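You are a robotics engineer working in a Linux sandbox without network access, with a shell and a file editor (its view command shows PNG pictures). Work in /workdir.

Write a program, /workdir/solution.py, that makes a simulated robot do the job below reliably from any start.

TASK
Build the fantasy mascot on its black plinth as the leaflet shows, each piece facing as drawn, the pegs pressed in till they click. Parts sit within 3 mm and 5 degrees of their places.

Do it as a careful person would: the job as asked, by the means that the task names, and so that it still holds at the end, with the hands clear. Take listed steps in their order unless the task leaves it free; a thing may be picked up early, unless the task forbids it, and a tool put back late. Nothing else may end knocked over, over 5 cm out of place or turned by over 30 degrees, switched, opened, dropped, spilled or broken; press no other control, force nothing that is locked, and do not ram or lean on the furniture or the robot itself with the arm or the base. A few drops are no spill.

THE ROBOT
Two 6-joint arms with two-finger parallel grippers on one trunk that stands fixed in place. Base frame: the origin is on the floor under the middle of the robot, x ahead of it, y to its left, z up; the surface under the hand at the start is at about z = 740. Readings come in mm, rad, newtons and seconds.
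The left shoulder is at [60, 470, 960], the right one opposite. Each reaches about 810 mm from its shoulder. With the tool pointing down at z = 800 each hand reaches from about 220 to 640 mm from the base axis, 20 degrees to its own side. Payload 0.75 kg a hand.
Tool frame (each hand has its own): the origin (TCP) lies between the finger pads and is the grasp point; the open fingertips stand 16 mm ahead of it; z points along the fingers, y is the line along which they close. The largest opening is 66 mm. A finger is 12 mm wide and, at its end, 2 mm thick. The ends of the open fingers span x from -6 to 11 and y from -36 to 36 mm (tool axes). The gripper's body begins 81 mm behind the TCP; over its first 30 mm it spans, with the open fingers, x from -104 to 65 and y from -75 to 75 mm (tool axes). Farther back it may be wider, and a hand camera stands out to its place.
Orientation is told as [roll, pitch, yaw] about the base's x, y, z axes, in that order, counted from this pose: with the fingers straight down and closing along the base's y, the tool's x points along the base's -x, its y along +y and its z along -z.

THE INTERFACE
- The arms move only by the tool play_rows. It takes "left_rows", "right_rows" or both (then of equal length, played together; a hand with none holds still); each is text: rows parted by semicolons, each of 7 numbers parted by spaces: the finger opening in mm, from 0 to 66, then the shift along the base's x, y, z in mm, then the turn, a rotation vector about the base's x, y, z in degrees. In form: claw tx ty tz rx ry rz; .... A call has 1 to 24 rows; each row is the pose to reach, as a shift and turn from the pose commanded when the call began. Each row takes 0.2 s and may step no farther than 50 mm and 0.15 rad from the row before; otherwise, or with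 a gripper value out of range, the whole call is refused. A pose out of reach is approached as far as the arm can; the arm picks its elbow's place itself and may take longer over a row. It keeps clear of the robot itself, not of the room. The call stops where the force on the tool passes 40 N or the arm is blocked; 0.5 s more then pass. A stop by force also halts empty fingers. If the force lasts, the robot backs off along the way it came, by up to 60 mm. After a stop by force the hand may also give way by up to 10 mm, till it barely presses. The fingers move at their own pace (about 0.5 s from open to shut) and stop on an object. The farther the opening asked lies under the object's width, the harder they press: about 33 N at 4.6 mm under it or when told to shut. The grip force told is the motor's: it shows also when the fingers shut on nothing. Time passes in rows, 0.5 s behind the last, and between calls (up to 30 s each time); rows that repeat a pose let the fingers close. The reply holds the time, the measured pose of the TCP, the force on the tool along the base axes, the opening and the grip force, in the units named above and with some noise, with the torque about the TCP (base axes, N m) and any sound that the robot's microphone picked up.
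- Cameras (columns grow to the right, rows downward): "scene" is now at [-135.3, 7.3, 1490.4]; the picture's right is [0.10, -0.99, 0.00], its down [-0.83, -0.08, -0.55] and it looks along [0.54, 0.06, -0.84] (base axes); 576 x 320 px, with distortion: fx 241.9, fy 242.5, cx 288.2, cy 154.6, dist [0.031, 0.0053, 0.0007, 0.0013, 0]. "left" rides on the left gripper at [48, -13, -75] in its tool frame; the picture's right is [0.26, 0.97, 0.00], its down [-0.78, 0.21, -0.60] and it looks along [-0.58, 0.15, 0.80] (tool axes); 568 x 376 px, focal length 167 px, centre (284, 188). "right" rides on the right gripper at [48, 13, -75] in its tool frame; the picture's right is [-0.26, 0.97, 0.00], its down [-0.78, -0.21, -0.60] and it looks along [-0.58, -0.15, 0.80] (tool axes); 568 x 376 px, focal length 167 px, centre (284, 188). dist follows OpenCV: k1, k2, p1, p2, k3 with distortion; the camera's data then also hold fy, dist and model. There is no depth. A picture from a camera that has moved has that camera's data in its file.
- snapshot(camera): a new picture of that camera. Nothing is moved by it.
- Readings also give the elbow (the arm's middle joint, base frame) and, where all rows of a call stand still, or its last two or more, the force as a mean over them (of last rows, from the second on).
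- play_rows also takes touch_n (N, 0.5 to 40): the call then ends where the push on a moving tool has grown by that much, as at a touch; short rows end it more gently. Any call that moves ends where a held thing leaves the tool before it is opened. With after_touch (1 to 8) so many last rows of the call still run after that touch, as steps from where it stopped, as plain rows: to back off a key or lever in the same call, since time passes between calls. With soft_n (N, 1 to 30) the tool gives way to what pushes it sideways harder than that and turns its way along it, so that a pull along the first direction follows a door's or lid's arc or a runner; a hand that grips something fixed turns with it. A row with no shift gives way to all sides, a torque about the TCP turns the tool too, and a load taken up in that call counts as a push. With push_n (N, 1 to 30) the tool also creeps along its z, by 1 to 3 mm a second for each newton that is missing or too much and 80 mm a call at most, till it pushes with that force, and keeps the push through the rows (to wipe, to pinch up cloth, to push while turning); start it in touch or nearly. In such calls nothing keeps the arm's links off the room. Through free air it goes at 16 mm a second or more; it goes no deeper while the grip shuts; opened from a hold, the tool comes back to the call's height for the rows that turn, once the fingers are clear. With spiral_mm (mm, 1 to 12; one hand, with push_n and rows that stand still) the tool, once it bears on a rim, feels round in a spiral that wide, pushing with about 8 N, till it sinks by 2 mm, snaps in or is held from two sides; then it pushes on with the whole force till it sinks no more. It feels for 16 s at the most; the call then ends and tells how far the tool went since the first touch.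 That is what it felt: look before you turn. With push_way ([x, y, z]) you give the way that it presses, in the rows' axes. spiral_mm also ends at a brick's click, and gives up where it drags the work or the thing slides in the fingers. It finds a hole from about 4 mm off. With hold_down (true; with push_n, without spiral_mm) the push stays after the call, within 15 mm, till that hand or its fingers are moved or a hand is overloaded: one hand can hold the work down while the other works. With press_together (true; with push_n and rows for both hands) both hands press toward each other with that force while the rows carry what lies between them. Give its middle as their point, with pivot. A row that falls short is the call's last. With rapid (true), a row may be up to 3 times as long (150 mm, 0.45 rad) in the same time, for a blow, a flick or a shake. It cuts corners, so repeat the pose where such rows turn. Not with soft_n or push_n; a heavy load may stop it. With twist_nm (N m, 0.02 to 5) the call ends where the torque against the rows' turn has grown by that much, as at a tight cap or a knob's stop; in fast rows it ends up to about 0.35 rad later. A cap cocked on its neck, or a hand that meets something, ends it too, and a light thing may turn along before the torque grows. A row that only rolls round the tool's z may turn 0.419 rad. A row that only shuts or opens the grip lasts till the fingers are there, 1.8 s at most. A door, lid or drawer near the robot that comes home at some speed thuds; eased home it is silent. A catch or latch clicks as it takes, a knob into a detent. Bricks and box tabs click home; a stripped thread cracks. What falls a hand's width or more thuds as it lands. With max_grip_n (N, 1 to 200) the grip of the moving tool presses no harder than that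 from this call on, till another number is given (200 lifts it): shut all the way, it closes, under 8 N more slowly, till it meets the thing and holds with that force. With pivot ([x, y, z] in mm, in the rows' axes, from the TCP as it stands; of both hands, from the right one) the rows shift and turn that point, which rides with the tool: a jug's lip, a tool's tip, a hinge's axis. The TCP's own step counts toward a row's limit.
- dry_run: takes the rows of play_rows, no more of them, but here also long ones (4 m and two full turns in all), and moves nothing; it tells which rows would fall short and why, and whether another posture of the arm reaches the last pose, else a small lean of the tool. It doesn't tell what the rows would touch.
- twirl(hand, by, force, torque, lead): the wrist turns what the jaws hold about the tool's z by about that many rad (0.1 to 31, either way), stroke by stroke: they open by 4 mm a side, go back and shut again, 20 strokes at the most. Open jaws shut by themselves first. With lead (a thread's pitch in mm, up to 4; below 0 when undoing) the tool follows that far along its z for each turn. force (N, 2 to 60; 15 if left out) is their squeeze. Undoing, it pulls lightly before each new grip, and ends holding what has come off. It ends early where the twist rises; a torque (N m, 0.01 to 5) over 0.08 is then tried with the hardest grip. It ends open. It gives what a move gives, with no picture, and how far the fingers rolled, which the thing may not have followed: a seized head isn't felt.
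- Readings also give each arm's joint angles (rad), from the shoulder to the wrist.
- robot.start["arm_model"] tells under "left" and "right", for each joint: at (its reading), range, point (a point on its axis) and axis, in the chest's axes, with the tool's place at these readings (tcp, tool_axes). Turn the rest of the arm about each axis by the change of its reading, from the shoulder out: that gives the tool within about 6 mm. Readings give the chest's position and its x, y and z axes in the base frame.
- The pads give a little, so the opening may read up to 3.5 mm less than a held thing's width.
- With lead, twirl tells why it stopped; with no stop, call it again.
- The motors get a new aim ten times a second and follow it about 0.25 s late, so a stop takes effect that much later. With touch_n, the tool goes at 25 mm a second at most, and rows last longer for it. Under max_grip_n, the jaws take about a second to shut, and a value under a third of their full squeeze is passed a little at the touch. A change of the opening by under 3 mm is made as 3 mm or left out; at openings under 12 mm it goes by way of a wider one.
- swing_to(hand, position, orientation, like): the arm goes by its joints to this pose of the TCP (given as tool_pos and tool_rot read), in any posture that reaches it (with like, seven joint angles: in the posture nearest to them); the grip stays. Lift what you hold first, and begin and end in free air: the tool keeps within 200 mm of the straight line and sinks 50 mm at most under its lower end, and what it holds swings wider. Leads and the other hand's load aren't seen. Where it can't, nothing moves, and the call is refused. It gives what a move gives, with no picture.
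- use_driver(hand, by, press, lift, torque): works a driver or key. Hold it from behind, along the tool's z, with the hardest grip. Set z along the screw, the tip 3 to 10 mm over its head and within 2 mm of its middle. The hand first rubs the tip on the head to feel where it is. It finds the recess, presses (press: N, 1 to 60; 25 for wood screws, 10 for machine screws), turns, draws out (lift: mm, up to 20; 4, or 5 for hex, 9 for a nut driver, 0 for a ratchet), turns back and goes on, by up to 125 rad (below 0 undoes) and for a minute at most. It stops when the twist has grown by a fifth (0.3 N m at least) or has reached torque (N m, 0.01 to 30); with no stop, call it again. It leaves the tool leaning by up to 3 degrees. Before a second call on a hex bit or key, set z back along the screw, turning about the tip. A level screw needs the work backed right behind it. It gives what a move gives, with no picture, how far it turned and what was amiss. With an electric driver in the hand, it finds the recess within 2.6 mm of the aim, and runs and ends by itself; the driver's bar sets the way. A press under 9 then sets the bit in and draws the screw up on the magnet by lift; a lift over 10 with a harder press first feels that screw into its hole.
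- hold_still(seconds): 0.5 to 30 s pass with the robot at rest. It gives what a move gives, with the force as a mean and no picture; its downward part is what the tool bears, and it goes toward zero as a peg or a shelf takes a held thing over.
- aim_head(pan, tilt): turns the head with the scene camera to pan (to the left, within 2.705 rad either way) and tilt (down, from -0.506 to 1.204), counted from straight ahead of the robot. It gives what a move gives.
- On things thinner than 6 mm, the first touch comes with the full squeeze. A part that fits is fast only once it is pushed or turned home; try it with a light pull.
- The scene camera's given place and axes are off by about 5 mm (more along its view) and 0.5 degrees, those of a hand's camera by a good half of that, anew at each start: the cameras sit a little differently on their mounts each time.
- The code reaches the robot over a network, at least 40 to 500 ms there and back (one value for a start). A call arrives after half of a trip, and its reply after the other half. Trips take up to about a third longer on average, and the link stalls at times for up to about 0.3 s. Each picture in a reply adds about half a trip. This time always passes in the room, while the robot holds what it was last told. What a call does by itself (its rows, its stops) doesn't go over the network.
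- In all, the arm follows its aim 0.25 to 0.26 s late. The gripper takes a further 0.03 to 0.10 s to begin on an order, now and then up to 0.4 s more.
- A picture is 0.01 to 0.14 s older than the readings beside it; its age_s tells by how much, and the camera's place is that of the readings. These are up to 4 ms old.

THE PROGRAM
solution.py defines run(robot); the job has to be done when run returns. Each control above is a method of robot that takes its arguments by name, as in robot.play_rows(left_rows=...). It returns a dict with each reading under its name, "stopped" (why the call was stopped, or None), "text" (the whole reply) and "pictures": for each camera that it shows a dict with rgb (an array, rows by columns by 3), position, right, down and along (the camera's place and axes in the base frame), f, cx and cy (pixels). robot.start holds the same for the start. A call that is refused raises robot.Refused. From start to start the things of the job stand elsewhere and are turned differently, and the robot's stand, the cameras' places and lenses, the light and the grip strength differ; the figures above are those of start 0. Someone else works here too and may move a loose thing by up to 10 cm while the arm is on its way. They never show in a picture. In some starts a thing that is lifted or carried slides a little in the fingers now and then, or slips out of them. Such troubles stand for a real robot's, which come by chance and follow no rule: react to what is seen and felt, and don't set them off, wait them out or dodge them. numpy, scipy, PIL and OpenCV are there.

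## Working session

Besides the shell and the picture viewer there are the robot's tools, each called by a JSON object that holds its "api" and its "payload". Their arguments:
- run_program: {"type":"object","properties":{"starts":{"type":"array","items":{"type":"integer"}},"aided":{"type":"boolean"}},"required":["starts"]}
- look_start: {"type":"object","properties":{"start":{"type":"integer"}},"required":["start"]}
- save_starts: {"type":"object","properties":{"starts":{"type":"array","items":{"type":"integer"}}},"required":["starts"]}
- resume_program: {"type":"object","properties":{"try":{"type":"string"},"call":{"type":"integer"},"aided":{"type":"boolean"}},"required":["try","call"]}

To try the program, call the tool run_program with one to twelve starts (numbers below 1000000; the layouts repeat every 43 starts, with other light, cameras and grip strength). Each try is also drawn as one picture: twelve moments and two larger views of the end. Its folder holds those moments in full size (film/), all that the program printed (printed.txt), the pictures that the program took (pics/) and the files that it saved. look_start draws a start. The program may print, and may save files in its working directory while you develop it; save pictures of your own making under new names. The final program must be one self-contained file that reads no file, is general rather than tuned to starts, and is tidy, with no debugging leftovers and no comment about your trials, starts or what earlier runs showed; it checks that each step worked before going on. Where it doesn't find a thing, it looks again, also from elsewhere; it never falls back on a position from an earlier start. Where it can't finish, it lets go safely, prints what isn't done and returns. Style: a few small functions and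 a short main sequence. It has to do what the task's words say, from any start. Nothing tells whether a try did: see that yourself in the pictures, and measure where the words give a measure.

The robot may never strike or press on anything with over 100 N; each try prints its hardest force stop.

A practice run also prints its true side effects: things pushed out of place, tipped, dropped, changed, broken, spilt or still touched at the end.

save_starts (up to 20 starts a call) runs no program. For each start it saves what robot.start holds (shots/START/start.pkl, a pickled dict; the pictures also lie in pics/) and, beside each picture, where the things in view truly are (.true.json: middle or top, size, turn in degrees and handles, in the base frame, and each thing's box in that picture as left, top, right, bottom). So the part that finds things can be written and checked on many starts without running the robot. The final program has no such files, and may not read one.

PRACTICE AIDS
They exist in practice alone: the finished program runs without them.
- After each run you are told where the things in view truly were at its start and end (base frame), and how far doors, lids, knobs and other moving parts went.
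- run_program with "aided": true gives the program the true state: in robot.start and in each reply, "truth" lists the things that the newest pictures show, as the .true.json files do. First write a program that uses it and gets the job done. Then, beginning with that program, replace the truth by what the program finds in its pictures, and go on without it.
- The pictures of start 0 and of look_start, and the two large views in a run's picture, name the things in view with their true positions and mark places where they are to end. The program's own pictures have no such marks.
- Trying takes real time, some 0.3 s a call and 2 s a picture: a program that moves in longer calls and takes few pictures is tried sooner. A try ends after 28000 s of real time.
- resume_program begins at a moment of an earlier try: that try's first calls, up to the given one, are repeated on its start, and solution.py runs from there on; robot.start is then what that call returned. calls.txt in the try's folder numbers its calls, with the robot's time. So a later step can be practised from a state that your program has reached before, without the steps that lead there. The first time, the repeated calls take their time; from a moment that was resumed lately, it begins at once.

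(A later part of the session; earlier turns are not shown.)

```bash
cd /workdir && cat src/p_hands.py src/s_main.py
```

```text
# ---------------------------------------------------------------- picking up and handing over


def set_claw(arm, opening):
    arm.claw = float(opening)
    play({arm: [arm.aim]})


def steer(arm, T, pace=.3):
    """Moves the tool to a pose, and learns from what is left of the error."""
    glide(arm, T, pace=pace, still=True)
    arm.trim = arm.trim + min(.35, 2 / norm(T[:3, 3] - arm.tool[:3, 3])) * (arm.joints_for(T) - arm.q)


def take_hold(arm, thing, grasp):
    """Goes in from the pose behind a grasp and shuts the fingers on the piece."""
    def error(back):
        return norm(apply(inv(thing.T @ grasp.G[0]), arm.tool[:3, 3]) + back * UP)

    for _ in range(4):
        steer(arm, thing.T @ grasp.G[0] @ shift(z=-10), .4)
        if error(10) < 1.2:
            break
    for _ in range(2):
        glide(arm, thing.T @ grasp.G[0], pace=.2, still=True)
        say('  at grasp', change(thing.T @ grasp.G[0], arm.tool), arm.force)  # DEV
        if error(0) < 1.3:
            break
    else:
        play({arm: [resting_aim(arm, arm.q)]})
    opening, grip = arm.claw, inv(arm.tool) @ thing.T
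    if error(0) < 7:
        set_claw(arm, 0)
    say('  shut', thing.kind, arm.opening, grasp.width)  # DEV
    if arm.claw or not max(grasp.width[0] - 7, 2) < arm.opening < grasp.width[0] + 6:
        let_go(arm, opening)
        raise Trouble('the fingers missed the %s' % thing.kind)
    grip[1, 3] += grasp.G[0, :3, 1] @ (inv(grip)[:3, 3] - grasp.G[0, :3, 3])
    arm.load, arm.grip, arm.grasp = thing, about_pads(.8 * grasp.skew[0]) @ grip, grasp


def let_go(arm, opening):
    arm.load = None
    set_claw(arm, opening)
    glide(arm, arm.tool @ shift(z=-12), arm.tool @ shift(z=-BACK), pace=.3)


def held(arm):
    """The grasp that a hand has now."""
    return arm.grasp._replace(G=inv(arm.grip)[None], cost=np.zeros(1))


def holder_of(world):
    return next((arm for arm in world.arms if arm.load), None)


def both_views(world):
    return [snapshot(world, name) for name in SIDES]


def matched(result, limit):
    return (result.misfit < limit) & (result.pixels > 60)


def match(thing, views, sway, spread, pivot, scatter, holder=None):
    """Fits a thing to views. If that fails, poses scattered about a pivot are tried. Tells whether it matches."""
    start, fronts = thing.T, [view.front([thing]) for view in views]
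    result = fit([[thing]], views, [spread], (3, 2, 1.4, 1.4, 1, 1, .7), sway, fronts, holder)
    say('  match', thing.kind, result.misfit, result.pixels, change(inv(pivot) @ start, inv(pivot) @ thing.T))  # DEV
    if matched(result, .4):
        return True
    moves = pivot @ step_pose(RANDOM.uniform(-1, 1, (40, 6)) * scatter) @ inv(pivot)
    trials = [Thing(thing.kind, T) for T in (thing.T, start, *moves @ start)]
    for grains, kept in (((3, 3, 2), 8), ((2, 1.4, 1.4), 2), ((1, 1, 1, .7, .7), 1)):
        results = [fit([[trial]], views, [(6, np.minimum(5 * np.array(spread[1]), .2))], grains, sway, fronts, holder)
                   for trial in trials]
        seen = np.array([result.pixels[0] for result in results])
        order = np.argsort([result.misfit[0] for result in results] + (seen < .4 * np.median(seen)))
        trials, result = [trials[i] for i in order[:kept]], results[order[0]]
    say('  wide match', result.misfit, seen, change(inv(pivot) @ start, inv(pivot) @ trials[0].T))  # DEV
    thing.T = trials[0].T if matched(result, .45) else start
    return thing.T is not start


def leeway(arm, thing):
    """About what, and how far, a piece may have shifted and turned in a hand or on its own."""
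    if arm:
        return arm.tool @ shift(PAD_MIDDLE, 0, 8), [10, 1, 10, .05, .6, .05]
    return shift(*thing.middle), [8, 8, 1, .03, .03, .3]


def sways(views, arm):
    """How far the cameras may be off, if one hand's camera is taken to be right."""
    return [(.3, .002) if view.arm is arm else (2.5, .007) if arm else (1.5, .005) for view in views]


def fit_load(arm, views):
    """Measures how a piece sits in a hand, where it may have slid or swung."""
    check_hold(arm)
    found = match(arm.load, views, sways(views, arm), (2.5, .1), *leeway(arm, arm.load), arm)
    arm.grip = inv(arm.tool) @ arm.load.T
    return found


def come_to(world, arm, thing, grasp, floor=None):
    """Takes an open hand to the pose behind a grasp."""
    arm.claw = crowding(Obstacles(world, [thing]), arm, grasp, thing.T, floor)[1][0]
    q = arm.joints_for(thing.T @ grasp.G[0] @ pose(p=np.outer([-BACK, 0], UP)))
    make_room(world, arm, *q)
    travel(world, arm, q[0])


def come_to_loose(world, arm, thing, grasp):
    """Comes to a piece on the table, and measures from there how it lies."""
    come_to(world, arm, thing, grasp, floor_of(thing))
    if not match(thing, [snapshot(world, arm.name)], (.3, .001), (2, .04), *leeway(None, thing)):
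        raise Trouble('the %s is not where it was' % thing.kind)


def grain(view, grid, racked):
    """The fine pattern that a picture shows on a grid of points in the racks' tops."""
    free = (racked & (view.sample(shrink(view.front(), 7), grid) > view.project(grid)[1] - 8)).astype(np.float32)
    seen = np.log(view.sample(view.level(1).mean(2), grid) + 10) * free
    return (blur(seen, 1) / (blur(free, 1) + 1e-3) - blur(seen, 4) / (blur(free, 4) + 1e-3)) * free


def draw_out(world, arm):
    """Wiggles the held piece out of a rack. If the rack comes along, it is set back."""
    T, foot, before = arm.tool, lowest_of(arm.load), snapshot(world, arm.name)
    grid = np.dstack([*np.mgrid[-50.:51, -50:51] + foot[:2, None, None], np.full((101, 101), DECK - 2)])
    racked, height = in_rack(world, grid - 5 * UP), DECK + 8 - foot[2]
    pattern = grain(before, grid, racked)[4:-4, 4:-4]
    wiggles = [pose(spin(2, .06 * (-1) ** k), foot + .8 * spin(2, 2.1 * k)[0] + 2 * k * UP) @ shift(*-foot) @ T for k in range(7)]
    play({arm: [resting_aim(arm, arm.q)]})
    glide(arm, *wiggles, shift(z=height) @ T, pace=.15)
    after, rise = snapshot(world, arm.name), arm.tool[:3, 3] - T[:3, 3]
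    stays, rises = (cv2.matchTemplate(grain(after, grid + moved, racked), pattern, cv2.TM_CCORR_NORMED).max() for moved in (0, rise))
    say('  DRAW', stays, rises, round(height - rise[2], 1), CLOCK[1], change(T, arm.tool), arm.force); dump((world, before, after, grid), 'draw_%d.pkl' % CLOCK[1])  # DEV
    if rises > stays + .12 or rise[2] < height - 5:
        kind = arm.load.kind
        glide(arm, T, pace=.1)
        let_go(arm, arm.grasp.passage[0] + 12)
        raise Trouble('the %s sticks in the rack' % kind)


def pick(world, thing, arm, grasp):
    racked = in_rack(world, lowest_of(thing))
    come_to_loose(world, arm, thing, grasp)
    take_hold(arm, thing, grasp)
    if racked:
        draw_out(world, arm)
    glide(arm, shift(z=RISE - 20 * racked) @ arm.tool, pace=.25)
    fit_load(arm, [snapshot(world, arm.name)])


def meeting(world, giver, grasp):
    """Joint angles of both arms for a hand-over, the taker's still behind its grasp; None if there are none."""
    taker, count = giver.other, 6000
    tools = pose(Rotation.random(count, RANDOM).as_matrix(), RANDOM.uniform([290, -190, 810], [520, 190, 1020], (count, 3)))
    back = pose(p=np.outer([0, -BACK], UP))[:, None]
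    a, b = giver.joints_for(tools @ back), taker.joints_for(tools @ giver.grip @ grasp.G[0] @ back)
    costs = short_of(np.minimum(slack(a), slack(b)).min(0), .35, .08, .1) + 1.5 * peril(tools[:, :3, 3]) + (
        effort(a[0], giver.q) + effort(b[1], taker.q)) / 12
    obstacles = Obstacles(world, [giver.load])
    for i in cheapest(costs, 80):
        ours, theirs = arm_balls(giver, a[0, i]), arm_balls(taker, b[0, i])
        if (min(obstacles.room(giver, a[:, i]).min(), obstacles.room(taker, b[:, i]).min()) > 24
                and min(between(ours[-6:], theirs), between(ours, theirs[-6:])) > 30):
            return a[0, i], b[1, i]


def hand_over(world, giver, grasp, postures):
    taker, thing = giver.other, giver.load
    make_room(world, giver, postures[0])
    travel(world, giver, postures[0], still=True)
    taker.claw = min(grasp.passage[0] + 12, 66)
    travel(world, taker, postures[1], still=True)
    views = both_views(world)
    fit_load(giver, views)
    fit([[thing]], views, [(2, .02)], (1, .7, .7), sways(views, taker))
    take_hold(taker, thing, grasp)
    let_go(giver, np.clip(giver.grasp.passage[0] + 10, 12, 66))
    taker.note_pose(chain(taker.side, taker.reading)[0])
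    fit_load(taker, both_views(world))


def bring(world, arm, goal, tried, doubt):
    """Hands the held piece over till it is in a grasp that can seat it. Returns the arm that has it then.

    The doubt is a drawback of the grasp that it is in at first.
    """
    for hand_overs in (2, 1, 1, 0):
        obstacles, kind = Obstacles(world, [arm.load]), arm.load.kind
        stay = seatable(obstacles, arm, kind, held(arm), goal, 1).cost.min(initial=np.inf) + doubt * (hand_overs == 2)
        say('  stay', stay)  # DEV
        if stay < HAND_OVER + 1.5 or stay < np.inf and not hand_overs:
            return arm
        options = unlike(takers(obstacles, arm.other, kind, goal, hand_overs), tried)
        costs = clash(held(arm), options)[0] + options.cost
        say('  options', np.sort(costs)[:4])  # DEV
        for i in np.argsort(costs)[:min((costs < stay - 1).sum(), 8)]:
            postures = meeting(world, arm, options.take([i]))
            if postures:
                tried.append(options.G[i])
                hand_over(world, arm, options.take([i]), postures)
                arm = arm.other
                break
        else:
            if stay < np.inf:
                return arm
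    raise Trouble('no grasp can seat the %s' % kind)


def room_at(obstacles, kind, poses, limit):
    return obstacles.gaps(placed(poses, piece_balls(kind)[::2]), limit, 0)


def sequel(world, obstacles, kind, poses):
    """For poses of a piece on the table, the drawback of taking it from there straight to its seat."""
    goal, costs = next(thing.T for thing in blueprint(world) if thing.kind == kind), np.full(len(poses), 30.)
    for arm in world.arms:
        grasps = seatable(obstacles, arm, kind, grasps_of(kind), goal, 100).varied(8)
        for i, cost in enumerate(grasps.cost):
            costs = np.minimum(costs, cost + strain(arm, grasps.take([i])._replace(G=poses @ grasps.G[i]), pose()))
    return costs


def lay_down(world, arm):
    """Puts the held piece down on a free part of the table; a heavy one so that it needs no hand-over."""
    kind, obstacles, count = arm.load.kind, Obstacles(world, [arm.load]), 20000
    attitudes = rest_attitudes(kind)[:1 if kind in BALANCE else None]
    tumbles = RANDOM.uniform(0, 1, count) * (np.arange(count) % 3 == 0) * (kind not in BALANCE)
    R = spin(2, RANDOM.uniform(-np.pi, np.pi, count)) @ turn(RANDOM.normal(size=(count, 3)) * tumbles[:, None])
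    R = R @ RANDOM.choice(attitudes, count)
    heights = 12 * tumbles - (R[:, 2] @ hull_of(kind).T).min(1)
    places = np.c_[RANDOM.uniform(*world.extent, (count, 2)), TABLE + heights]
    poses = pose(R, places - R @ middle_of(kind))
    ways = held(arm).take(np.zeros(count, int))._replace(G=poses @ inv(arm.grip))
    reach = norm(places[:, :2] - [60, 470 * arm.side])
    ways = ways.plus(strain(arm, ways, pose()) + heights / 4 + ((reach - 400) / 150) ** 2 + peril(places) / 2 + 12 * tumbles
                     + short_of(norm(places - world.plinth.middle), 230, 0, 50))
    ways = ways.plus(short_of(room_at(obstacles, kind, ways.G @ arm.grip, 45), 45, 6, 15))
    if kind in BALANCE:
        ways = ways.plus(sequel(world, obstacles, kind, ways.G @ arm.grip))
    ways = ways.varied(100)
    way = best_of({arm: ways.plus(crowding(obstacles, arm, ways, pose())[0])})[1]
    say('  LAY', way.cost, describe(Thing(kind, way.G[0] @ arm.grip)))  # DEV
    q = arm.joints_for(shift(z=RISE) @ way.G[0])
    make_room(world, arm, q)
    travel(world, arm, q)
    glide(arm, way.G[0], pace=.15)
    let_go(arm, crowding(obstacles, arm, way, pose())[1][0])
# ---------------------------------------------------------------- the job


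class Job:
    """A seat that is being filled: the piece for it, the grasps tried so far and the clicks heard before."""

    def __init__(self, world, seat):
        self.seat, self.thing, self.tried, self.clicks = seat, None, [], world.clicks
        self.picks = self.presses = self.mishaps = 0


def search(world):
    """Sweeps the table, from other places each time, till no piece is lacking."""
    for spread in (10, 40, 60):
        if len(world.things) <= len(SEATS):
            take_stock(world, sweep(world, spread))


def survey(world):
    overview(world)
    sightings = calibrate_arms(world)
    views = sweep(world)
    world.leaflet, world.racks = find_leaflet(views, world.leaflet)[0], find_racks(views)
    world.widen(np.vstack(world.decks()))
    take_stock(world, views + [sighting.view for sighting in sightings])
    search(world)


def hardest(world, seats):
    """The seat that suffers most if the others are filled before it."""
    def drawback(seat, others):
        obstacles = Obstacles(world, coming=[Thing(other.kind, goal_of(world, other)) for other in others if other is not seat])
        return min(seatable(obstacles, arm, seat.kind, grasps_of(seat.kind), goal_of(world, seat), 100).cost.min(initial=50)
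                   for arm in world.arms)
    return seats[0] if len(seats) == 1 else max(seats, key=lambda seat: drawback(seat, seats) - drawback(seat, []))


def loose_of(world, kind):
    return [thing for thing in world.things if thing.kind == kind and not thing.seated]


def fetch(world, job):
    """Picks up a piece for a seat, after making it easier to get at if need be. Returns the arm that holds it."""
    kind, goal = job.seat.kind, goal_of(world, job.seat)
    for count in range(5):
        job.thing, loose = None, loose_of(world, kind)
        if not loose:
            raise Trouble('no %s is to be found' % kind)
        plans = [(*plan, thing) for thing in loose for plan in plan_picks(world, thing, goal, job.tried)]
        _, arm, grasp, hand_overs, thing = min(plans, key=lambda plan: plan[0], default=(0, None, None, 0, loose[0]))
        burden = np.inf if not plans else 2 * job.picks + liftable(
            Obstacles(world, [thing]), arm, thing, grasp._replace(cost=np.zeros(1)), 1).cost.sum()
        cost, job.thing, deed = best_move(world, thing) if burden > 6 and count < 4 else (np.inf, thing, None)
        say('BURDEN', burden, cost, describe(thing), deed and (deed.func.__name__, deed.args[1].name, job.thing.kind)) if burden > 6 else 0  # DEV
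        if cost + 2 >= burden:
            break
        deed()
        job.picks = 0
    if not plans:
        raise Trouble('no hand can get at the %s' % kind)
    say('PLAN', kind, job.seat.place, arm.name, hand_overs, 'burden %.1f' % burden, tell(grasp), describe(thing))  # DEV
    job.thing, job.picks, job.mishaps = thing, job.picks + 1, 0
    job.tried.append(grasp.G[0])
    pick(world, thing, arm, grasp)
    return arm


def place(world, job):
    """Brings a piece to its seat, puts it in and presses."""
    if holder_of(world) and holder_of(world).load.kind != job.seat.kind:
        lay_down(world, holder_of(world))
    arm = holder_of(world) or fetch(world, job)
    job.thing = arm.load
    arm = bring(world, arm, goal_of(world, job.seat), job.tried, 3 * job.mishaps)
    insert(world, arm, job.seat)
    if world.clicks == job.clicks:
        job.tried.append(inv(arm.grip))
        press_held(world, arm, job.seat)
    if not job.thing.seated and world.clicks == job.clicks:
        raise Trouble('the %s may have missed its hole' % job.seat.kind)
    release(world, arm)


def press_again(world, job):
    spots, job.presses = SPOTS.get(job.seat.kind), job.presses + 1
    if spots:
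        poke(world, job.thing, job.seat, spots[(job.presses - 1) % len(spots)])
    else:
        press_anew(world, job.thing, job.seat, job.tried)


def stands_in_seat(world, job):
    """Whether pictures show the piece in its seat."""
    thing, seat, last, views = job.thing, job.seat, job.thing.T, both_views(world)
    thing.T = goal_of(world, seat)
    seen = measure(world, thing, hosts_of(world, seat), views) or sight_joint(world, thing, seat, views, world.arms)
    say('SEAT', seat.kind, 'clicks', world.clicks - job.clicks, seen, change(goal_of(world, seat), thing.T), (inv(host_of(world, seat).T) @ thing.T)[:3, 3].round(1), 'to plinth', change(world.plinth.T, thing.T))  # DEV
    thing.seated = seen and entered(thing, goal_of(world, seat))
    if not seen:
        thing.T = last
    return thing.seated


def find_mascot(world):
    """Measures anew where the mascot stands."""
    anchor = [thing for thing in assembly(world) if is_level(thing)][-1]
    views = views_of(world, anchor.middle, (190, 260))
    if not match_host(world, anchor, views):
        before, world.plinth.T = world.plinth.T, find_plinth(views, world.plinth.T)[0]
        move_mascot(world, [world.plinth], before)
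        if not match_host(world, anchor, views):
            moved, world.plinth.T = world.plinth.T, before
            move_mascot(world, [world.plinth], moved)


def recover(world, job):
    """Takes the hands out of the way and finds out how things stand."""
    thing, job.mishaps = job.thing, job.mishaps + 1
    near = thing and norm(thing.middle - apply(goal_of(world, job.seat), middle_of(thing.kind))) < 60
    clear_hands(world, job.mishaps < 3 and thing and thing.kind == job.seat.kind)
    if near:
        thing.seated = False
        find_mascot(world)
    if thing in world.things and not holder_of(world) and not (near and stands_in_seat(world, job)):
        job.thing = None
        find_again(world, thing)
    if lacking(world, job.seat.kind):
        search(world)


def pressed_home(world, job):
    """Whether a piece that stands in its seat needs no more pressing."""
    return world.clicks > job.clicks or job.seat.kind == 'body'


def fill(world, seat):
    """Fills a seat; after a mishap it goes on from how things stand. Tells whether the piece is pressed home."""
    job = Job(world, seat)
    for _ in range(12):
        try:
            if not (job.thing and job.thing.seated):
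                place(world, job)
            elif pressed_home(world, job) or job.presses > 3:
                return pressed_home(world, job)
            else:
                press_again(world, job)
            if not stands_in_seat(world, job):
                raise Trouble('the %s is not in its seat' % seat.kind)
        except (Trouble, ValueError):
            trouble_dump(world, sys.exc_info()[1])  # DEV
            with suppress(Trouble, ValueError):
                recover(world, job)
            if not job.thing and not loose_of(world, seat.kind):
                raise Trouble('no %s is to be found' % seat.kind) from None
    raise Trouble('the %s could not be fitted' % seat.kind)


def build(world):
    """Follows the leaflet step by step."""
    for step in STEPS:
        seats = list(step)
        while seats:
            seat = hardest(world, seats)
            seats.remove(seat)
            if not fill(world, seat):
                print('Not done: the %s stands in its seat, but no click was heard.' % seat.kind)


def run(robot):
    world = World(robot)
    try:
        survey(world)
        clear_site(world)
        build(world)
    except Trouble as trouble:
        fitted = sum(thing.seated for thing in world.things)
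        print('Not done: %s, so only %d of the %d pieces are fitted.' % (trouble, fitted, len(SEATS)))
    if world.things:
        clear_hands(world)
```

```bash
cd /workdir && cat src/k_move.py src/e_kin.py src/f_arm.py
```

```text
# ---------------------------------------------------------------- keeping clear


def placed(T, balls):
    """Balls (x, y, z, radius) carried by poses."""
    centres = apply(T, balls[..., :3])
    return np.concatenate([centres, np.broadcast_to(balls[..., 3:], centres.shape[:-1] + (1,))], -1)


def padded_hand(opening):
    """The hand's balls with a margin that grows away from the fingertips."""
    balls = hand_balls(opening)
    balls[..., 3] += .035 * np.clip(10 - balls[..., 2], 0, 130)
    return balls


def forearm_balls(side, q):
    points = chain(side, q)[1]
    share = np.linspace(.15, 1, 6)[:, None]
    centres = points[..., 3:4, :] * (1 - share) + points[..., 2:3, :] * share
    return np.concatenate([centres, np.full_like(centres[..., :1], 38)], -1)


def trunk_gap(arm, q):
    """How far a hand stays, by its readings, from the zone that the robot keeps free round its cart and its arms' feet."""
    rail = np.c_[box((-18, 18), (-75, 75), (-80, -110)), np.full(8, 6)]
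    x, y, z, radius = np.moveaxis(placed(chain(arm.side, q - arm.offset)[0], np.r_[PALM, rail, [[0, 0, 0, 20]]]), -1, 0)
    sides = np.array([[x - 175, z - 833], [np.hypot(x - 14, np.abs(y) - 470) - 147, z - 889]])
    return (np.hypot(*np.maximum(sides, 0).swapaxes(0, 1)).min(0) - radius).min(-1)


@lru_cache
def piece_balls(kind):
    points = cloud(kind, 3.)[0]
    points = points[np.unique(np.floor(points / (12 if kind == 'body' else 6)), axis=0, return_index=True)[1]]
    return np.c_[points, np.ones(len(points))]


def ball_skins(balls):
    skins = []
    for *centre, radius in balls:
        k = np.arange(int(min(8 + 4 * radius, 120))) + .5
        z = 1 - 2 * k / len(k)
        skins.append(centre + radius * np.c_[np.sqrt(1 - z * z) * np.cos(2.4 * k), np.sqrt(1 - z * z) * np.sin(2.4 * k), z])
    return np.vstack(skins)


class Obstacles:
    """The room as it is now, less some things, with some arms in it and with things that are yet to come."""

    def __init__(self, world, without=(), arms=(), coming=()):
        points = [thing.points() for thing in [*world.things[1:], *coming] if thing not in without]
        for arm in arms:
            points += [ball_skins(np.r_[placed(arm.tool, hand_balls(arm.claw if arm.load is None else arm.opening)),
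                                        forearm_balls(arm.side, arm.q)])]
        self.tree = cKDTree(np.vstack(points + [world.clutter, np.zeros(3)]), balanced_tree=False)
        self.solids = world.blocks() + [planes_of(leaflet_corners(world.leaflet))]
        self.walls = np.maximum(np.abs(world.extent[:, 1]) + 135, 605)

    def gaps(self, balls, limit, table=TABLE):
        """The least clearance of each set of balls, counted up to a limit."""
        centres, radii = np.nan_to_num(balls[..., :3]), balls[..., 3]
        gaps = np.min([centres[..., 2] - table, centres[..., 1] + self.walls[0], self.walls[1] - centres[..., 1]], 0)
        for planes in self.solids:
            gaps = np.minimum(gaps, (centres @ planes[:, :3].T + planes[:, 3]).max(-1))
        for chosen in (radii < 6, (radii >= 6) & (radii < 20), radii >= 20):
            if chosen.any():
                near = self.tree.query(centres[chosen], distance_upper_bound=radii[chosen].max() + limit)[0]
                gaps[chosen] = np.minimum(gaps[chosen], near)
        return np.minimum((gaps - radii).min(-1), limit)

    def room(self, arm, q, limit=25):
        """The clearance of an arm and its load at joint angles."""
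        T = arm.pose_at(q)
        balls = padded_hand(arm.claw) if arm.load is None else np.r_[
            padded_hand(arm.opening), placed(arm.grip, piece_balls(arm.load.kind))]
        gaps = self.gaps(np.concatenate([placed(T, balls), forearm_balls(arm.side, q)], -2), limit)
        return np.minimum(gaps, 4 * trunk_gap(arm, q))


def effort(q, other):
    """About how many rows a move between joint angles takes."""
    return norm((q - other) * [11, 11, 9, 5, 5, 5])


def peril(places):
    """The drawback of carrying a piece high up or near the table's edges."""
    x, y, z = np.moveaxis(places, -1, 0)
    return np.maximum(z - TABLE - 60, 0) / 100 + (np.maximum(370 - x, 0) / 60) ** 2 + (np.maximum(np.abs(y) - 450, 0) / 60) ** 2


def subdivided(ways):
    steps = np.linspace(ways[:, :-1], ways[:, 1:], 4, endpoint=False, axis=2)
    return np.concatenate([steps.reshape(len(ways), -1, ways.shape[-1]), ways[:, -1:]], 1)


def carrying(arm, ways):
    """The ways and their likes on which the load goes in straight lines, the safest for the load first."""
    ways, count = subdivided(ways), len(ways)
    lifts = RANDOM.uniform(0, 1, (count, 1, 1)) * RANDOM.uniform([-50, -50, 0], [70, 50, 160], (count, 4, 3))
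    tips = subdivided(arm.pose_at(ways[0, [0, 0, -1, -1]])[:, :3, 3] + lifts * np.c_[[0, 1, 1, 0]])
    bent = ways.copy()
    for _ in range(8):
        bent[:, 1:-1, :3] = arm.joints_for(pose(arm.pose_at(bent)[..., :3, :3], tips))[:, 1:-1, :3]
    ways = np.r_[ways, bent[(slack(bent[:, 1:-1]) > -.03).all(1)]]
    costs = effort(ways[:, 1:], ways[:, :-1]) * (1 + 2 * peril(arm.pose_at((ways[:, 1:] + ways[:, :-1]) / 2)[..., :3, 3]))
    return ways[costs.sum(1).argsort()]


def route(obstacles, arm, goal):
    """A free way in joint space: straight, over the top, or by a random detour. None if there is none."""
    start, rise = arm.q, np.array([0, -1., 0, 0, 0, 0])
    ends = obstacles.room(arm, np.array([start, goal]))
    ways = [[start, start + a * rise, goal + b * rise, goal] for a, b in product((0, .1, .22, .4, .7), repeat=2)]
    for _ in range(150):
        a, b = RANDOM.normal(size=(2, 6)) * [.2, .2, .2, .5, .4, .5] * RANDOM.uniform(.2, 1.3)
        ways.append([start, np.clip(start + a + .15 * rise, LOWEST, HIGHEST),
                     np.clip(goal + b + .15 * rise, LOWEST, HIGHEST), goal])
    ways = np.array(ways)
    for way in carrying(arm, ways) if arm.load else ways[effort(ways[:, 1:], ways[:, :-1]).sum(1).argsort()]:
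        for pace in (1.5, .25):
            steps = row_steps(arm.side, way, pace)
            tips = arm.pose_at(np.r_[[start], steps])[:, :3, 3]
            gone = np.cumsum(norm(np.diff(tips, axis=0)))
            needed = np.minimum(20, np.minimum(ends[0] + .2 * gone, ends[1] + .2 * (gone[-1] - gone)) - 4)
            if (obstacles.room(arm, steps) < needed).any():
                break
        else:
            return way


# ---------------------------------------------------------------- steering the soft arms

STIFFNESS = np.array([85., 285, 255, 60, 90, 15])


def lead(side, q, motion):
    """By how much the aims must lead the joints to make up for sag and for friction against a motion."""
    T, points, axes = chain(side, q)
    elbow, wrist = points[..., 2, :], points[..., 3, :]
    masses = (1, 7.8, .8 * elbow + .2 * points[..., 0, :]), (2, 7.4, .4 * elbow + .6 * wrist), (
        5, 8.8, wrist + 110 * T[..., :3, 2] - 8 * T[..., :3, 0])
    load = sum(force / 1000 * (np.cross(middle[..., None, :] - points, -UP) * axes).sum(-1) * (np.arange(6) <= last)
               for last, force, middle in masses)
    band = np.array([2.7, 4, 7.7, 4.3, 3.5, 3.5]) + np.array([0, 1.25, 0, 0, 0, 0]) * np.abs(load)
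    return (band * np.tanh(motion / .002) - np.array([0, 2.35, 2.2, 9, 2, 0]) * load) / 1000


def resting_aim(arm, q):
    return q - arm.offset + lead(arm.side, q, 0)


def aims_along(arm, way, pace=1.):
    """The rows' aims that take an arm along a way of true joint angles."""
    dense = [np.linspace(a, b, 6)[1:] for a, b in zip(way, way[1:])]
    motion = np.repeat(np.diff(way, axis=0), 5, axis=0)
    dense = np.vstack(dense)
    aims = dense - arm.offset + lead(arm.side, dense, motion) + arm.trim
    return row_steps(arm.side, np.r_[[arm.aim], aims], pace)


def check_hold(arm):
    if arm.opening < 1.5:
        raise Trouble('the %s has slid to the end of the fingers' % arm.load.kind)


def follow(ways, pace=1., still=False, **options):
    """Moves arms along their ways. With still, the aims end where friction holds the joints best."""
    aims = {arm: aims_along(arm, way, pace) for arm, way in ways.items()}
    if still:
        for arm, way in ways.items():
            middle = resting_aim(arm, way[-1]) + arm.trim
            aims[arm] = np.r_[aims[arm], [aims[arm][-1]] * 2, [middle]]
    reply = play(aims, rest=0 if still else 1, **options)
    for arm, way in ways.items(): note_move(arm, way, still)  # DEV
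    for arm in next(iter(ways)).world.arms:
        if arm.load and '%s hand): the held thing left' % arm.name in reply['text']:
            kind, arm.load = arm.load.kind, None
            raise Trouble('the %s slipped out of the fingers' % kind)
    if cut_short(reply):
        raise Stopped('the arm was stopped')


def straight(arm, *poses):
    """The way on which the tool goes from pose to pose in straight lines."""
    way, here = [arm.q], arm.tool
    for T in poses:
        count = int(norm(T[:3, 3] - here[:3, 3]) / 15) + 1
        step = step_of(inv(here) @ T)
        way += list(arm.joints_for(here @ step_pose(np.linspace(0, 1, count + 1)[1:, None] * step)))
        here = T
    if slack(np.array(way[1:])).min() < -.12 or np.abs(np.diff(way, axis=0)).max() > .6:
        raise Trouble('a pose is out of reach')
    return np.array(way)


def glide(arm, *poses, pace=.5, still=False, **options):
    follow({arm: straight(arm, *poses)}, pace, still, **options)


def home(arm):
    """Joint angles at which an arm is out of the way; with a load it stays low over the table."""
    places = [[450, 380 * arm.side, z] for z in (850, 900, 950)] + [[330, 480 * arm.side, 1010]]
    q = arm.joints_for(pose(spin(1, -.5) @ DOWN, places))
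    return q[np.r_[Obstacles(arm.world, [arm.load]).room(arm, q[:-1]) > 24, True].argmax() if arm.load else -1]


def arm_balls(arm, q):
    return np.concatenate([placed(arm.pose_at(q), hand_balls(66.)), forearm_balls(arm.side, q)], -2)


def between(balls, others):
    return (cdist(balls[:, :3], others[:, :3]) - balls[:, 3:] - others[:, 3]).min()


def make_room(world, arm, *postures):
    """Sends the other arm home if it is near where an arm has to go."""
    other = arm.other
    if min(between(arm_balls(arm, q), arm_balls(other, other.q)) for q in postures) < 70:
        travel(world, other, home(other))


def free_way(world, arm, goal):
    """A free way to joint angles; the other arm makes room if it has to."""
    way = route(Obstacles(world, [arm.load], [arm.other]), arm, goal)
    if way is None and effort(arm.other.q, home(arm.other)) > 1:
        aside = route(Obstacles(world, [arm.other.load], [arm]), arm.other, home(arm.other))
        if aside is not None:
            follow({arm.other: aside})
            way = route(Obstacles(world, [arm.load], [arm.other]), arm, goal)
    if way is None:
        raise Trouble('there is no free way')
    return way


def travel(world, arm, goal, still=False):
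    """Takes an arm to joint angles. After a stop it backs off, and goes on more slowly."""
    arm.trim, way = np.zeros(6), free_way(world, arm, goal)
    try:
        follow({arm: way}, still=still)
    except Stopped:
        steps = np.r_[way[:1], row_steps(arm.side, way)]
        follow({arm: np.array([arm.q, steps[max(effort(steps, arm.q).argmin() - 2, 0)]])}, .4)
        follow({arm: free_way(world, arm, goal)}, .4, still)
    if arm.astray or norm(arm.tool[:3, 3] - arm.pose_at(goal)[:3, 3]) > 17:
        say('ASTRAY', arm.name, arm.astray, change(arm.pose_at(goal), arm.tool))  # DEV
        arm.resync()


def viewpoints(obstacles, arm, target, distances, lowest=.5, count=1500, room=18):
    """Free joint angles at which the camera has a point in the clear part of its picture, and the lines of sight."""
    bearing, height = RANDOM.uniform([-np.pi, np.sin(lowest)], [np.pi, 1], (count, 2)).T
    R = spin(2, bearing) @ spin(1, np.arccos(height)) @ DOWN @ spin(2, RANDOM.uniform(-np.pi, np.pi, count))
    sight = R @ unit(np.array([-.1, .05 * arm.side, 1]))
    eye = target - sight * RANDOM.uniform(*distances, (count, 1))
    q = arm.joints_for(pose(R, eye - R @ arm.lens[:3, 3]))
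    keep = np.flatnonzero(slack(q) > .05)
    keep = keep[obstacles.room(arm, q[keep], room + 1) > room]
    return q[keep], sight[keep]


def look_at(world, arms, target, distances, sights=()):
    """A picture of a point by the arm that gets there most easily, from another side than the given lines of sight."""
    options = []
    for arm in arms:
        q, sight = viewpoints(Obstacles(world, [arm.load]), arm, target, distances, .75)
        costs = effort(q, arm.q) + 4 * sight[:, 2] + sum(30 * np.maximum(.6 - norm(sight - old), 0) for old in sights)
        options += [(costs[i] + 3 * np.abs(q[i, 0]), arm, q[i]) for i in np.argsort(costs)[:3]]
    for _, arm, q in sorted(options, key=lambda option: option[0]):
        with suppress(Trouble):
            make_room(world, arm, q)
            travel(world, arm, q)
            return snapshot(world, arm.name)
# ---------------------------------------------------------------- the arms' kinematics

SIDES = {'left': 1, 'right': -1}
UPPER, FOREARM, HAND = np.array([59.55, 0, 300]), 300., 199.7
LOWEST = np.array([-2.9, -1.6, .42, -2.85, .28, -2.9])
HIGHEST = np.array([2.9, 1.18, 2.75, 2.85, 1.95, 2.9])


def spin(axis, angle):
    angle = np.asarray(angle, float)
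    i, j = (axis + 1) % 3, (axis + 2) % 3
    R = np.zeros(angle.shape + (3, 3))
    R[..., axis, axis] = 1
    R[..., i, i] = R[..., j, j] = np.cos(angle)
    R[..., j, i], R[..., i, j] = np.sin(angle), -np.sin(angle)
    return R


def chain(side, q):
    """The tool's pose, and a point and the axis of each joint."""
    q = np.moveaxis(q, -1, 0)
    waist = spin(2, -side * q[0])
    upper = waist @ spin(1, q[1])
    fore = upper @ spin(1, q[2])
    rolled = fore @ spin(2, -side * q[3])
    R = rolled @ spin(1, q[4]) @ spin(2, -side * q[5])
    shoulder = np.broadcast_to([60., 470. * side, 960.], R.shape[:-1])
    elbow = shoulder + upper @ UPPER
    wrist = elbow + FOREARM * fore[..., 2]
    axes = -side * waist[..., 2], waist[..., 1], waist[..., 1], -side * fore[..., 2], rolled[..., 1], -side * R[..., 2]
    return pose(R, wrist + HAND * R[..., 2]), np.stack([shoulder, shoulder, elbow] + [wrist] * 3, -2), np.stack(axes, -2)


def jacobian(side, q, point):
    """Shift of a point that rides with the tool, and the tool's turn, for each joint."""
    _, points, axes = chain(side, q)
    return np.vstack([np.cross(axes, point - points).T, axes.T])


def joints_for(side, T):
    """Joint angles for tool poses, elbow up and wrist bent forward; NaN where out of reach."""
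    x, y, z = np.moveaxis(T[..., :3, 3] - HAND * T[..., :3, 2] - [60, 470 * side, 960], -1, 0)
    upper, kink = norm(UPPER), np.arctan2(UPPER[0], UPPER[2])
    cosine = (x * x + y * y + z * z - upper ** 2 - FOREARM ** 2) / (2 * upper * FOREARM)
    bend = np.arccos(np.where(np.abs(cosine) < 1, cosine, np.nan))
    waist = np.arctan2(y, x)
    lean = np.arctan2(np.hypot(x, y), z) - np.arctan2(FOREARM * np.sin(bend), upper + FOREARM * np.cos(bend)) - kink
    M = np.swapaxes(spin(2, waist) @ spin(1, lean + bend + kink), -1, -2) @ T[..., :3, :3]
    return np.stack([-side * waist, lean, bend + kink, -side * np.arctan2(M[..., 1, 2], M[..., 0, 2]),
                     np.arccos(np.clip(M[..., 2, 2], -1, 1)), -side * np.arctan2(M[..., 2, 1], -M[..., 2, 0])], -1)


def slack(q):
    """How far joint angles lie inside their working range."""
    return np.nan_to_num(np.minimum(q - LOWEST, HIGHEST - q).min(-1), nan=-1)


def lens(side):
    """A hand camera's pose in the tool's frame."""
    return pose(spin(2, -side * .259) @ spin(1, -.640) @ spin(2, np.pi / 2), [48.5, -13 * side, -74.7])
# ---------------------------------------------------------------- moving the arms


class Trouble(Exception):
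    """A step did not work out."""


class Stopped(Trouble):
    """A move was cut short."""


class Arm:
    """One arm. Readings and aims are the motors' angles; q, tool and camera are the calibrated ones."""

    def __init__(self, world, name):
        self.world, self.name, self.side = world, name, SIDES[name]
        (self.offset, self.mount, self.trim), self.base = np.zeros((3, 6)), pose()
        self.claw, self.other, self.astray = 66., None, True
        self.load, self.grip, self.grasp = None, None, None
        self.note(world.robot.start)
        self.aim = self.reading

    def note(self, reply):
        self.reading = np.delete(reply[self.name + '_joint angles'], 2)
        self.opening, self.force = reply[self.name + '_opening'], np.array(reply[self.name + '_ft_force'])
        R = Rotation.from_euler('xyz', reply[self.name + '_tool_rot']).as_matrix() @ DOWN
        self.note_pose(pose(R, reply[self.name + '_tool_pos']))

    def note_pose(self, T):
        """Takes the joint angles from the tool's pose, which is read more finely."""
        finer = joints_for(self.side, T)
        if np.abs(finer - self.reading).max() < .1:
            self.reading = finer
        if self.load:
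            self.load.T = self.tool @ self.grip

    @property
    def q(self):
        return self.reading + self.offset

    @property
    def tool(self):
        return self.pose_at(self.q)

    @property
    def lens(self):
        return lens(self.side) @ step_pose(self.mount)

    def pose_at(self, q):
        return self.base @ chain(self.side, q)[0]

    def joints_for(self, T):
        return joints_for(self.side, inv(self.base) @ T)

    def rows(self, aims):
        here, poses = chain(self.side, self.aim)[0], chain(self.side, aims)[0]
        turns = np.degrees(turn_of(poses[:, :3, :3] @ here[:3, :3].T))
        rows = np.c_[np.full(len(aims), self.claw), poses[:, :3, 3] - here[:3, 3], turns]
        return ';'.join(' '.join('%.3f' % value for value in row) for row in rows)

    def resync(self):
        """Commands the pose that the arm is in, so that its aim is known again."""
        self.aim, self.astray = resting_aim(self, self.q), True
        T = chain(self.side, self.aim)[0]
        angles = Rotation.from_matrix(T[:3, :3] @ DOWN).as_euler('xyz')
        with suppress(Trouble):
            reply = self.world.call('swing_to', hand=self.name, position=T[:3, 3].tolist(),
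                                    orientation=angles.tolist(), like=np.insert(self.aim, 2, 0).tolist())
            self.astray = bool(cut_short(reply))


def row_steps(side, way, pace=1.):
    """Aims along a way in joint space, one for each row."""
    fine = np.vstack([np.linspace(a, b, 40, endpoint=False) for a, b in zip(way, way[1:])] + [way[-1]])
    T = chain(side, fine)[0]
    cost = np.max([norm(np.diff(T[:, :3, 3], axis=0)) / 45, np.abs(np.diff(fine, axis=0)).max(1) / .3,
                   norm(turn_of(T[1:, :3, :3] @ np.swapaxes(T[:-1, :3, :3], 1, 2))) / .135], 0)
    cost = np.r_[0, np.cumsum(cost / pace + 1e-9)]
    marks = np.linspace(0, cost[-1], int(cost[-1]) + 2)[1:]
    return np.stack([np.interp(marks, cost, column) for column in fine.T], 1)


def cut_short(reply):
    return reply['stopped'] or 'out of reach' in reply['text']


def play(aims, rest=1, **options):
    """Plays a list of aims for each given arm and returns the last reply."""
    count = max(len(a) for a in aims.values()) + rest
    aims = {arm: np.array(a)[np.minimum(np.arange(count), len(a) - 1)] for arm, a in aims.items()}
    world = next(iter(aims)).world
    for i in range(0, count, 24):
        rows = {arm.name + '_rows': arm.rows(a[i:i + 24]) for arm, a in aims.items()}
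        reply = world.call('play_rows', **rows, **options)
        for arm, a in aims.items():
            arm.aim = a[i:i + 24][-1]
        if cut_short(reply):
            say('CUT', [line for line in reply['text'].split('\n') if 'row' in line])  # DEV
            for arm in world.arms:
                arm.resync()
            break
    return reply
```

```bash
cd /workdir && cat cases.py t4.py t6.py | head -120; sed -n 1,140p dev.py
```

```text
from dev import *
cases=[('017_start5','right horn',0),('017_start9','flame',0),('017_start9','right wing',0),('017_start29','right ear',0),('017_start17','left wing',0),('017_start19','hind leg',1),('039_start0','right wing',0)]
def case(run,kind,i):
    f=f'runs/{run}/survey.pkl'
    if not os.path.exists(f): f=glob.glob(f'runs/{run}/ck_survey*')[0]
    w=undump(f)[0];t=[t for t in w.things if t.kind==kind][i]
    for seat in SEATS:
        if seat.kind==kind: break
        u=[u for u in w.things if u.kind==seat.kind and not u.seated]
        if not u: u=[Thing(seat.kind,None)];w.things+=u;print("missing",seat.kind)
        u[0].T=goal_of(w,seat);u[0].seated=True
    return w,t,seat
def tmap(w,c,r=260,size=500,s=2.):
    im=np.full((700*2,1300*2,3),200,np.uint8)
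    P=lambda p:np.stack([(650-p[...,1])*s,(850-p[...,0])*s],-1).astype(np.int32);Q=lambda p:tuple(map(int,P(p)))
    for d in w.decks(): cv2.fillConvexPoly(im,P(d),(150,130,100))
    L=leaflet_corners(w.leaflet);cv2.polylines(im,[P(L[[0,1,5,4]])],True,(0,0,0))
    pts=np.vstack([u.points(.7) for u in w.things]);col=np.vstack([cloud(u.kind,.7)[2] for u in w.things]);o=np.argsort(pts[:,2])
    u=np.clip(P(pts[o]),0,[2597,1397]);im[u[:,1],u[:,0]]=col[o];im[u[:,1]+1,u[:,0]]=col[o];im[u[:,1],u[:,0]+1]=col[o]
    for p in w.clutter: cv2.circle(im,Q(p),2,(255,0,0),-1)
    for side in(1,-1):
        for R in(600,700): cv2.circle(im,Q(np.array([60,470*side])),int(R*s),(0,160,0))
    return crop(im,P(np.array(c)),r*s,size)
from cases import *
import dev
dev.say=lambda *a:0
def simulate(w,t,n=5,size=300):
    ims=[];c0=t.middle
    for k in range(n):
        t0=time.time();h=hardship(w,Obstacles(w,[t]),t);cost,who,deed=best_move(w,t)
        print('  hardship %.1f best %.1f'%(h,cost),deed and(deed.func.__name__,deed.args[1].name,who.kind),'%.0f s'%(time.time()-t0),flush=True)
        im=tmap(w,c0,130,size);P=lambda p:tuple(np.round(np.array([c0[1]-p[1],c0[0]-p[0]])*size/260+size/2).astype(int).tolist())
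        if deed and deed.func is push:
            _,arm,_,start,stroke,out=deed.args;tip=apply(t.T@start.G[0],np.array([4,0,16.]));cv2.arrowedLine(im,P(tip),P(tip+stroke),(255,0,0),2);t.T=out
        ims.append(im)
        if not deed or deed.func is set_aside and who is t: break
        if deed.func is set_aside: w.things.remove(who)
    return ims+[ims[0]*0]*(n-len(ims))
if __name__=='__main__':
  ims=[]
  for run,k,i in(('041_start12','right wing',0),('041_start21','hind leg',0),('041_start17','left wing',0)):
    w=undump(f'runs/{run}/survey.pkl')[0];print(run);ims+=simulate(w,[t for t in w.things if t.kind==k][i])
  show(sheet(ims,5))
from dev import *
import dev
dev.say=lambda *a:0
for run in sys.argv[1:]:
    w=undump((glob.glob(f'runs/{run}/survey.pkl')+glob.glob(f'runs/{run}/ck_survey*'))[0])[0];out=[];t0=time.time()
    for seat in SEATS:
        u=[u for u in w.things if u.kind==seat.kind and not u.seated]
        if not u: u=[Thing(seat.kind,None)];w.things+=u
        else:
            p=plan_picks(w,u[0],goal_of(w,seat));out.append('%s %s'%(seat.kind.replace('left ','l').replace('right ','r')[:6],'%.0f/%d'%(p[0][0],p[0][3]) if p else 'NONE'))
        u[0].T=goal_of(w,seat);u[0].seated=True
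    print(run,', '.join(out),'%.0f s'%(time.time()-t0),flush=True)
import glob,pickle,sys,time,os
for _f in sorted(glob.glob(os.environ.get('SRC','/workdir/src')+'/[a-y]_*.py')): exec(compile(open(_f).read(),_f,'exec'))
def show(im,f='a'): cv2.imwrite(f'/workdir/v/{f}.png',np.ascontiguousarray(np.clip(im,0,255).astype(np.uint8)[...,::-1]))
def sheet(ims,n):
    ims=list(ims); ims+=[ims[0]*0]*(-len(ims)%n); return np.vstack([np.hstack(ims[i:i+n]) for i in range(0,len(ims),n)])
def crop(im,c,r,out):
    s=out/(2*r); M=np.array([[s,0,out/2-s*c[0]],[0,s,out/2-s*c[1]]]); return cv2.warpAffine(im,M,(out,out),flags=cv2.INTER_CUBIC)
np.set_printoptions(precision=3,suppress=True,linewidth=170)
LOG=[];MOVES=[];VIEWS=[]
def say(*a):
    with open('say.txt','a') as f: print('[%.0f %.0f]'%(CLOCK[0],time.process_time()),*a,file=f)
CLOCK=[0,0]
def note_move(arm,way,still): MOVES.append((arm.name,np.array(way),arm.aim,arm.q,arm.offset,arm.trim,still,arm.load and arm.load.kind,CLOCK[0]))
_snapshot=snapshot
def snapshot(world,name):
    v=_snapshot(world,name);v.call=CLOCK[1];VIEWS.append(v);del VIEWS[:-40];return v
class Spy:
    def __init__(s,r): s.r=r;s.start=r.start;s.Refused=r.Refused
    def __getattr__(s,n):
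        def call(**k):
            o=getattr(s.r,n)(**k);CLOCK[1]+=1
            if 't' in o: CLOCK[0]=o['t']
            odd=[l for l in o.get('text','').split('\n') if l and not l.startswith(('t:','left_','right_','chest','stops so far','head pan','left joints','right joints'))]
            odd=[l for l in odd if n!='snapshot' or 'heard' in l]
            if odd and n!='dry_run': say('   TEXT',CLOCK[1],n,odd)
            return o
        return call
def dump(obj,name):
    w=obj[0];r=w.robot;w.robot=None
    import io
    class P(pickle.Pickler):
        def persistent_id(s,o): return o.__name__ if isinstance(o,type) and globals().get(o.__name__) is o and o.__module__==__name__ else None
    with open(name,'wb') as f: P(f).dump(obj)
    w.robot=r
class OldS(tuple):
    def __new__(c,*a): return Sighting(a[0],*a[-2:])
class OldG(tuple):
    def __new__(c,*a): return Grasps(*(a+(0*a[0][:,0,:3],))[:6])
def undump(name):
    class U(pickle.Unpickler):
        def persistent_load(s,n): return {'Sighting':OldS,'Grasps':OldG}.get(n) or globals()[n]
    o=U(open(name,'rb')).load();w=o[0]
    if not hasattr(w,'extent'):
        w.extent=np.array([[400.,-300],[450,300]]);w.widen(np.vstack(w.decks()+[t.middle for t in w.things]));w.clicks=0
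        for a in w.arms: a.world=w
    for a in w.arms:
        if not hasattr(a,'base'): a.base=pose()
    return o
NAME={'front leg':'front leg','big hind leg':'hind leg','ruffed neck':'neck','curved tail':'tail','tail flame':'flame','back spine':'spine','mascot head':'head','mascot body':'body','mascot plinth':'plinth'}
def describe(t):
    p=cloud(t.kind,2.)[0];c=apply(t.T,(p.min(0)+p.max(0))/2)
    return '%s %s yaw %.0f tilt %.0f low %.1f'%(t.kind,c.round(1),np.degrees(np.arctan2(t.T[1,0],t.T[0,0])),np.degrees(np.arccos(np.clip(t.T[2,2],-1,1))),t.points()[:,2].min())
def overlay(v,t,size=200,pad=1.):
    v.hook=lambda L:(L['image'],L['expected']*(.5+.5*L['free'][...,None]));o=compare(v,v.front([t]),cloud(t.kind,v.step(t,.6)),inv(v.C)@t.T,1,t.kind!='plinth');v.hook=None
    if o is None: return [np.zeros((size,size,3),np.uint8)]*2
    h,w=o[0].shape[:2];return [crop(np.clip(a*1.3,0,255).astype(np.uint8),(w/2,h/2),max(h,w)/2*pad,size) for a in o[:2]]
def change(A,B):
    d=step_of(inv(A)@B);return '%s mm %s deg'%(d[:3].round(1),np.degrees(d[3:]).round(1))
def ncalls(run): return int([l for l in open(f'/workdir/runs/{run}/calls.txt') if l.strip()][-1].split()[0].strip(':.'))
def revive(path,robot):
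    w=undump(path)[0];w.robot=Spy(robot)
    for a in w.arms: a.astray=False;a.note(robot.start)
    return w
def shots(views,things,name,size=260):
    ims=[]
    for v in views:
        ims.append(cv2.resize(v.image,(size*568//376,size)))
        for t in things: ims+=overlay(v,t,size)
    n=len(ims)//len(views);im=np.vstack([np.hstack(ims[i:i+n]) for i in range(0,len(ims),n)]);cv2.imwrite(name+'.png',np.ascontiguousarray(im[...,::-1]))
def topmap(w,s=1.):
    im=np.full((int(560*s),int(1300*s),3),200,np.uint8)
    P=lambda p:np.stack([(650-p[...,1])*s,(720-p[...,0])*s],-1).astype(np.int32)
    for d in w.decks(): cv2.fillConvexPoly(im,P(d),(150,130,100))
    cv2.polylines(im,[P(leaflet_corners(w.leaflet)[[0,1,5,4]])],True,(0,0,0))
    pts=np.vstack([t.points(1.) for t in w.things]);col=np.vstack([cloud(t.kind,1.)[2] for t in w.things]);o=np.argsort(pts[:,2])
    u=P(pts[o]);ok=(u>=0).all(1)&(u<im.shape[1::-1]).all(1);im[u[ok,1],u[ok,0]]=col[o][ok]
    u=P(w.clutter);ok=(u>=0).all(1)&(u<im.shape[1::-1]).all(1);im[u[ok,1],u[ok,0]]=(255,0,0)
    return im
def tell(g): return 'cost %.1f at %s z %s y %s w %.0f p %.0f wedge %.2f'%(g.cost[0],apply(g.G[0],np.array([4,0,10.])).round(0),g.G[0,:3,2].round(2),g.G[0,:3,1].round(2),g.width[0],g.passage[0],g.wedge[0])
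def report(w,thing,seat,missing):
    hosts=hosts_of(w,seat);keep=[t.T for t in [thing]+hosts]
    r=fit([[thing],hosts],both_views(w),[(2,.05),(2,.01)],(1.4,1,1,.7,.7))
    say('SEATED' if missing>=0 else 'NO SNAP %d'%missing,seat.kind,r.misfit,r.pixels,change(goal_of(w,seat),thing.T),(inv(hosts[0].T)@thing.T)[:3,3].round(1))
    for t,T in zip([thing]+hosts,keep): t.T=T
def underside(w,arm):
    t=arm.load;n=3000
    R=spin(2,RANDOM.uniform(-3.2,3.2,n))@turn(RANDOM.normal(size=(n,3))*(.3 if t.kind in('body','head') else 1))@arm.tool[:3,:3]
    T=pose(R,[400,60*arm.side,1040]);q=joints_for(arm.side,T);down=-(T@arm.grip)[:,:3,2]
    best=q[np.argmax(np.minimum(slack(q),.2)*10+down@[0,-arm.side*.8,0])]
    make_room(w,arm,best);travel(w,arm,best,still=True);o=arm.other;old=[];out=[]
    for k in range(4):
        q,sight=viewpoints(Obstacles(w,[],[arm]),o,apply(t.T,joint_of(t.kind)),(100,150),-1.3,30000)
        c=-4*sight@t.T[:3,2]+sum(5*np.maximum(.5-norm(sight-s),0) for s in old);i=np.argmin(c);old.append(sight[i])
        travel(w,o,q[i],still=True);V=both_views(w);fit_load(arm,V);out.append((V,t.T))
    dump((w,out),'under_%s.pkl'%t.kind);travel(w,o,home(o))
def trouble_dump(w,e):
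    import traceback
    say('TROUBLE',CLOCK[1],e,[f.name for f in traceback.extract_tb(e.__traceback__)]);dump((w,MOVES[-40:],VIEWS[-14:]),'trouble_%d.pkl'%CLOCK[1])
_fill,_clear_site,_hardest=fill,clear_site,hardest
def hardest(w,seats):
    try: return _hardest(w,seats)
    except StopIteration: return seats[0]
def clear_site(w):
    dump((w,),'survey.pkl');say('FOUND',len(w.things)-1,w.extent.ravel());_clear_site(w)
def fill(w,seat):
    try: return seat.host!='plinth' and not any(t.seated and t.kind==seat.host for t in w.things) or seat.kind=='body' and len(assembly(w))<5 or _fill(w,seat)
    except Trouble as e: say('GAVE UP',e);print(e);clear_hands(w);return True
    finally: dump((w,),'ck%d_%d.pkl'%(len(assembly(w))-1,CLOCK[1]))
def full(robot):
    try: run(Spy(robot))
    finally:
        if VIEWS: dump((VIEWS[-1].world,MOVES,VIEWS),'state.pkl')
def dots(v,things,colour=(0,255,0)):
    im=np.clip(v.level(1)*1.3,0,255).astype(np.uint8).copy()
    for t in things:
        uv,z=v.project(t.points(3.)[::3]);u=uv.round().astype(int);ok=(z>10)&(u>=0).all(1)&(u<im.shape[1::-1]).all(1);im[u[ok,1],u[ok,0]]=colour
    return im
def short(robot):
    w=World(Spy(robot))
    try:
        survey(w);clear_site(w)
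    finally: dump((w,),'site.pkl')
```

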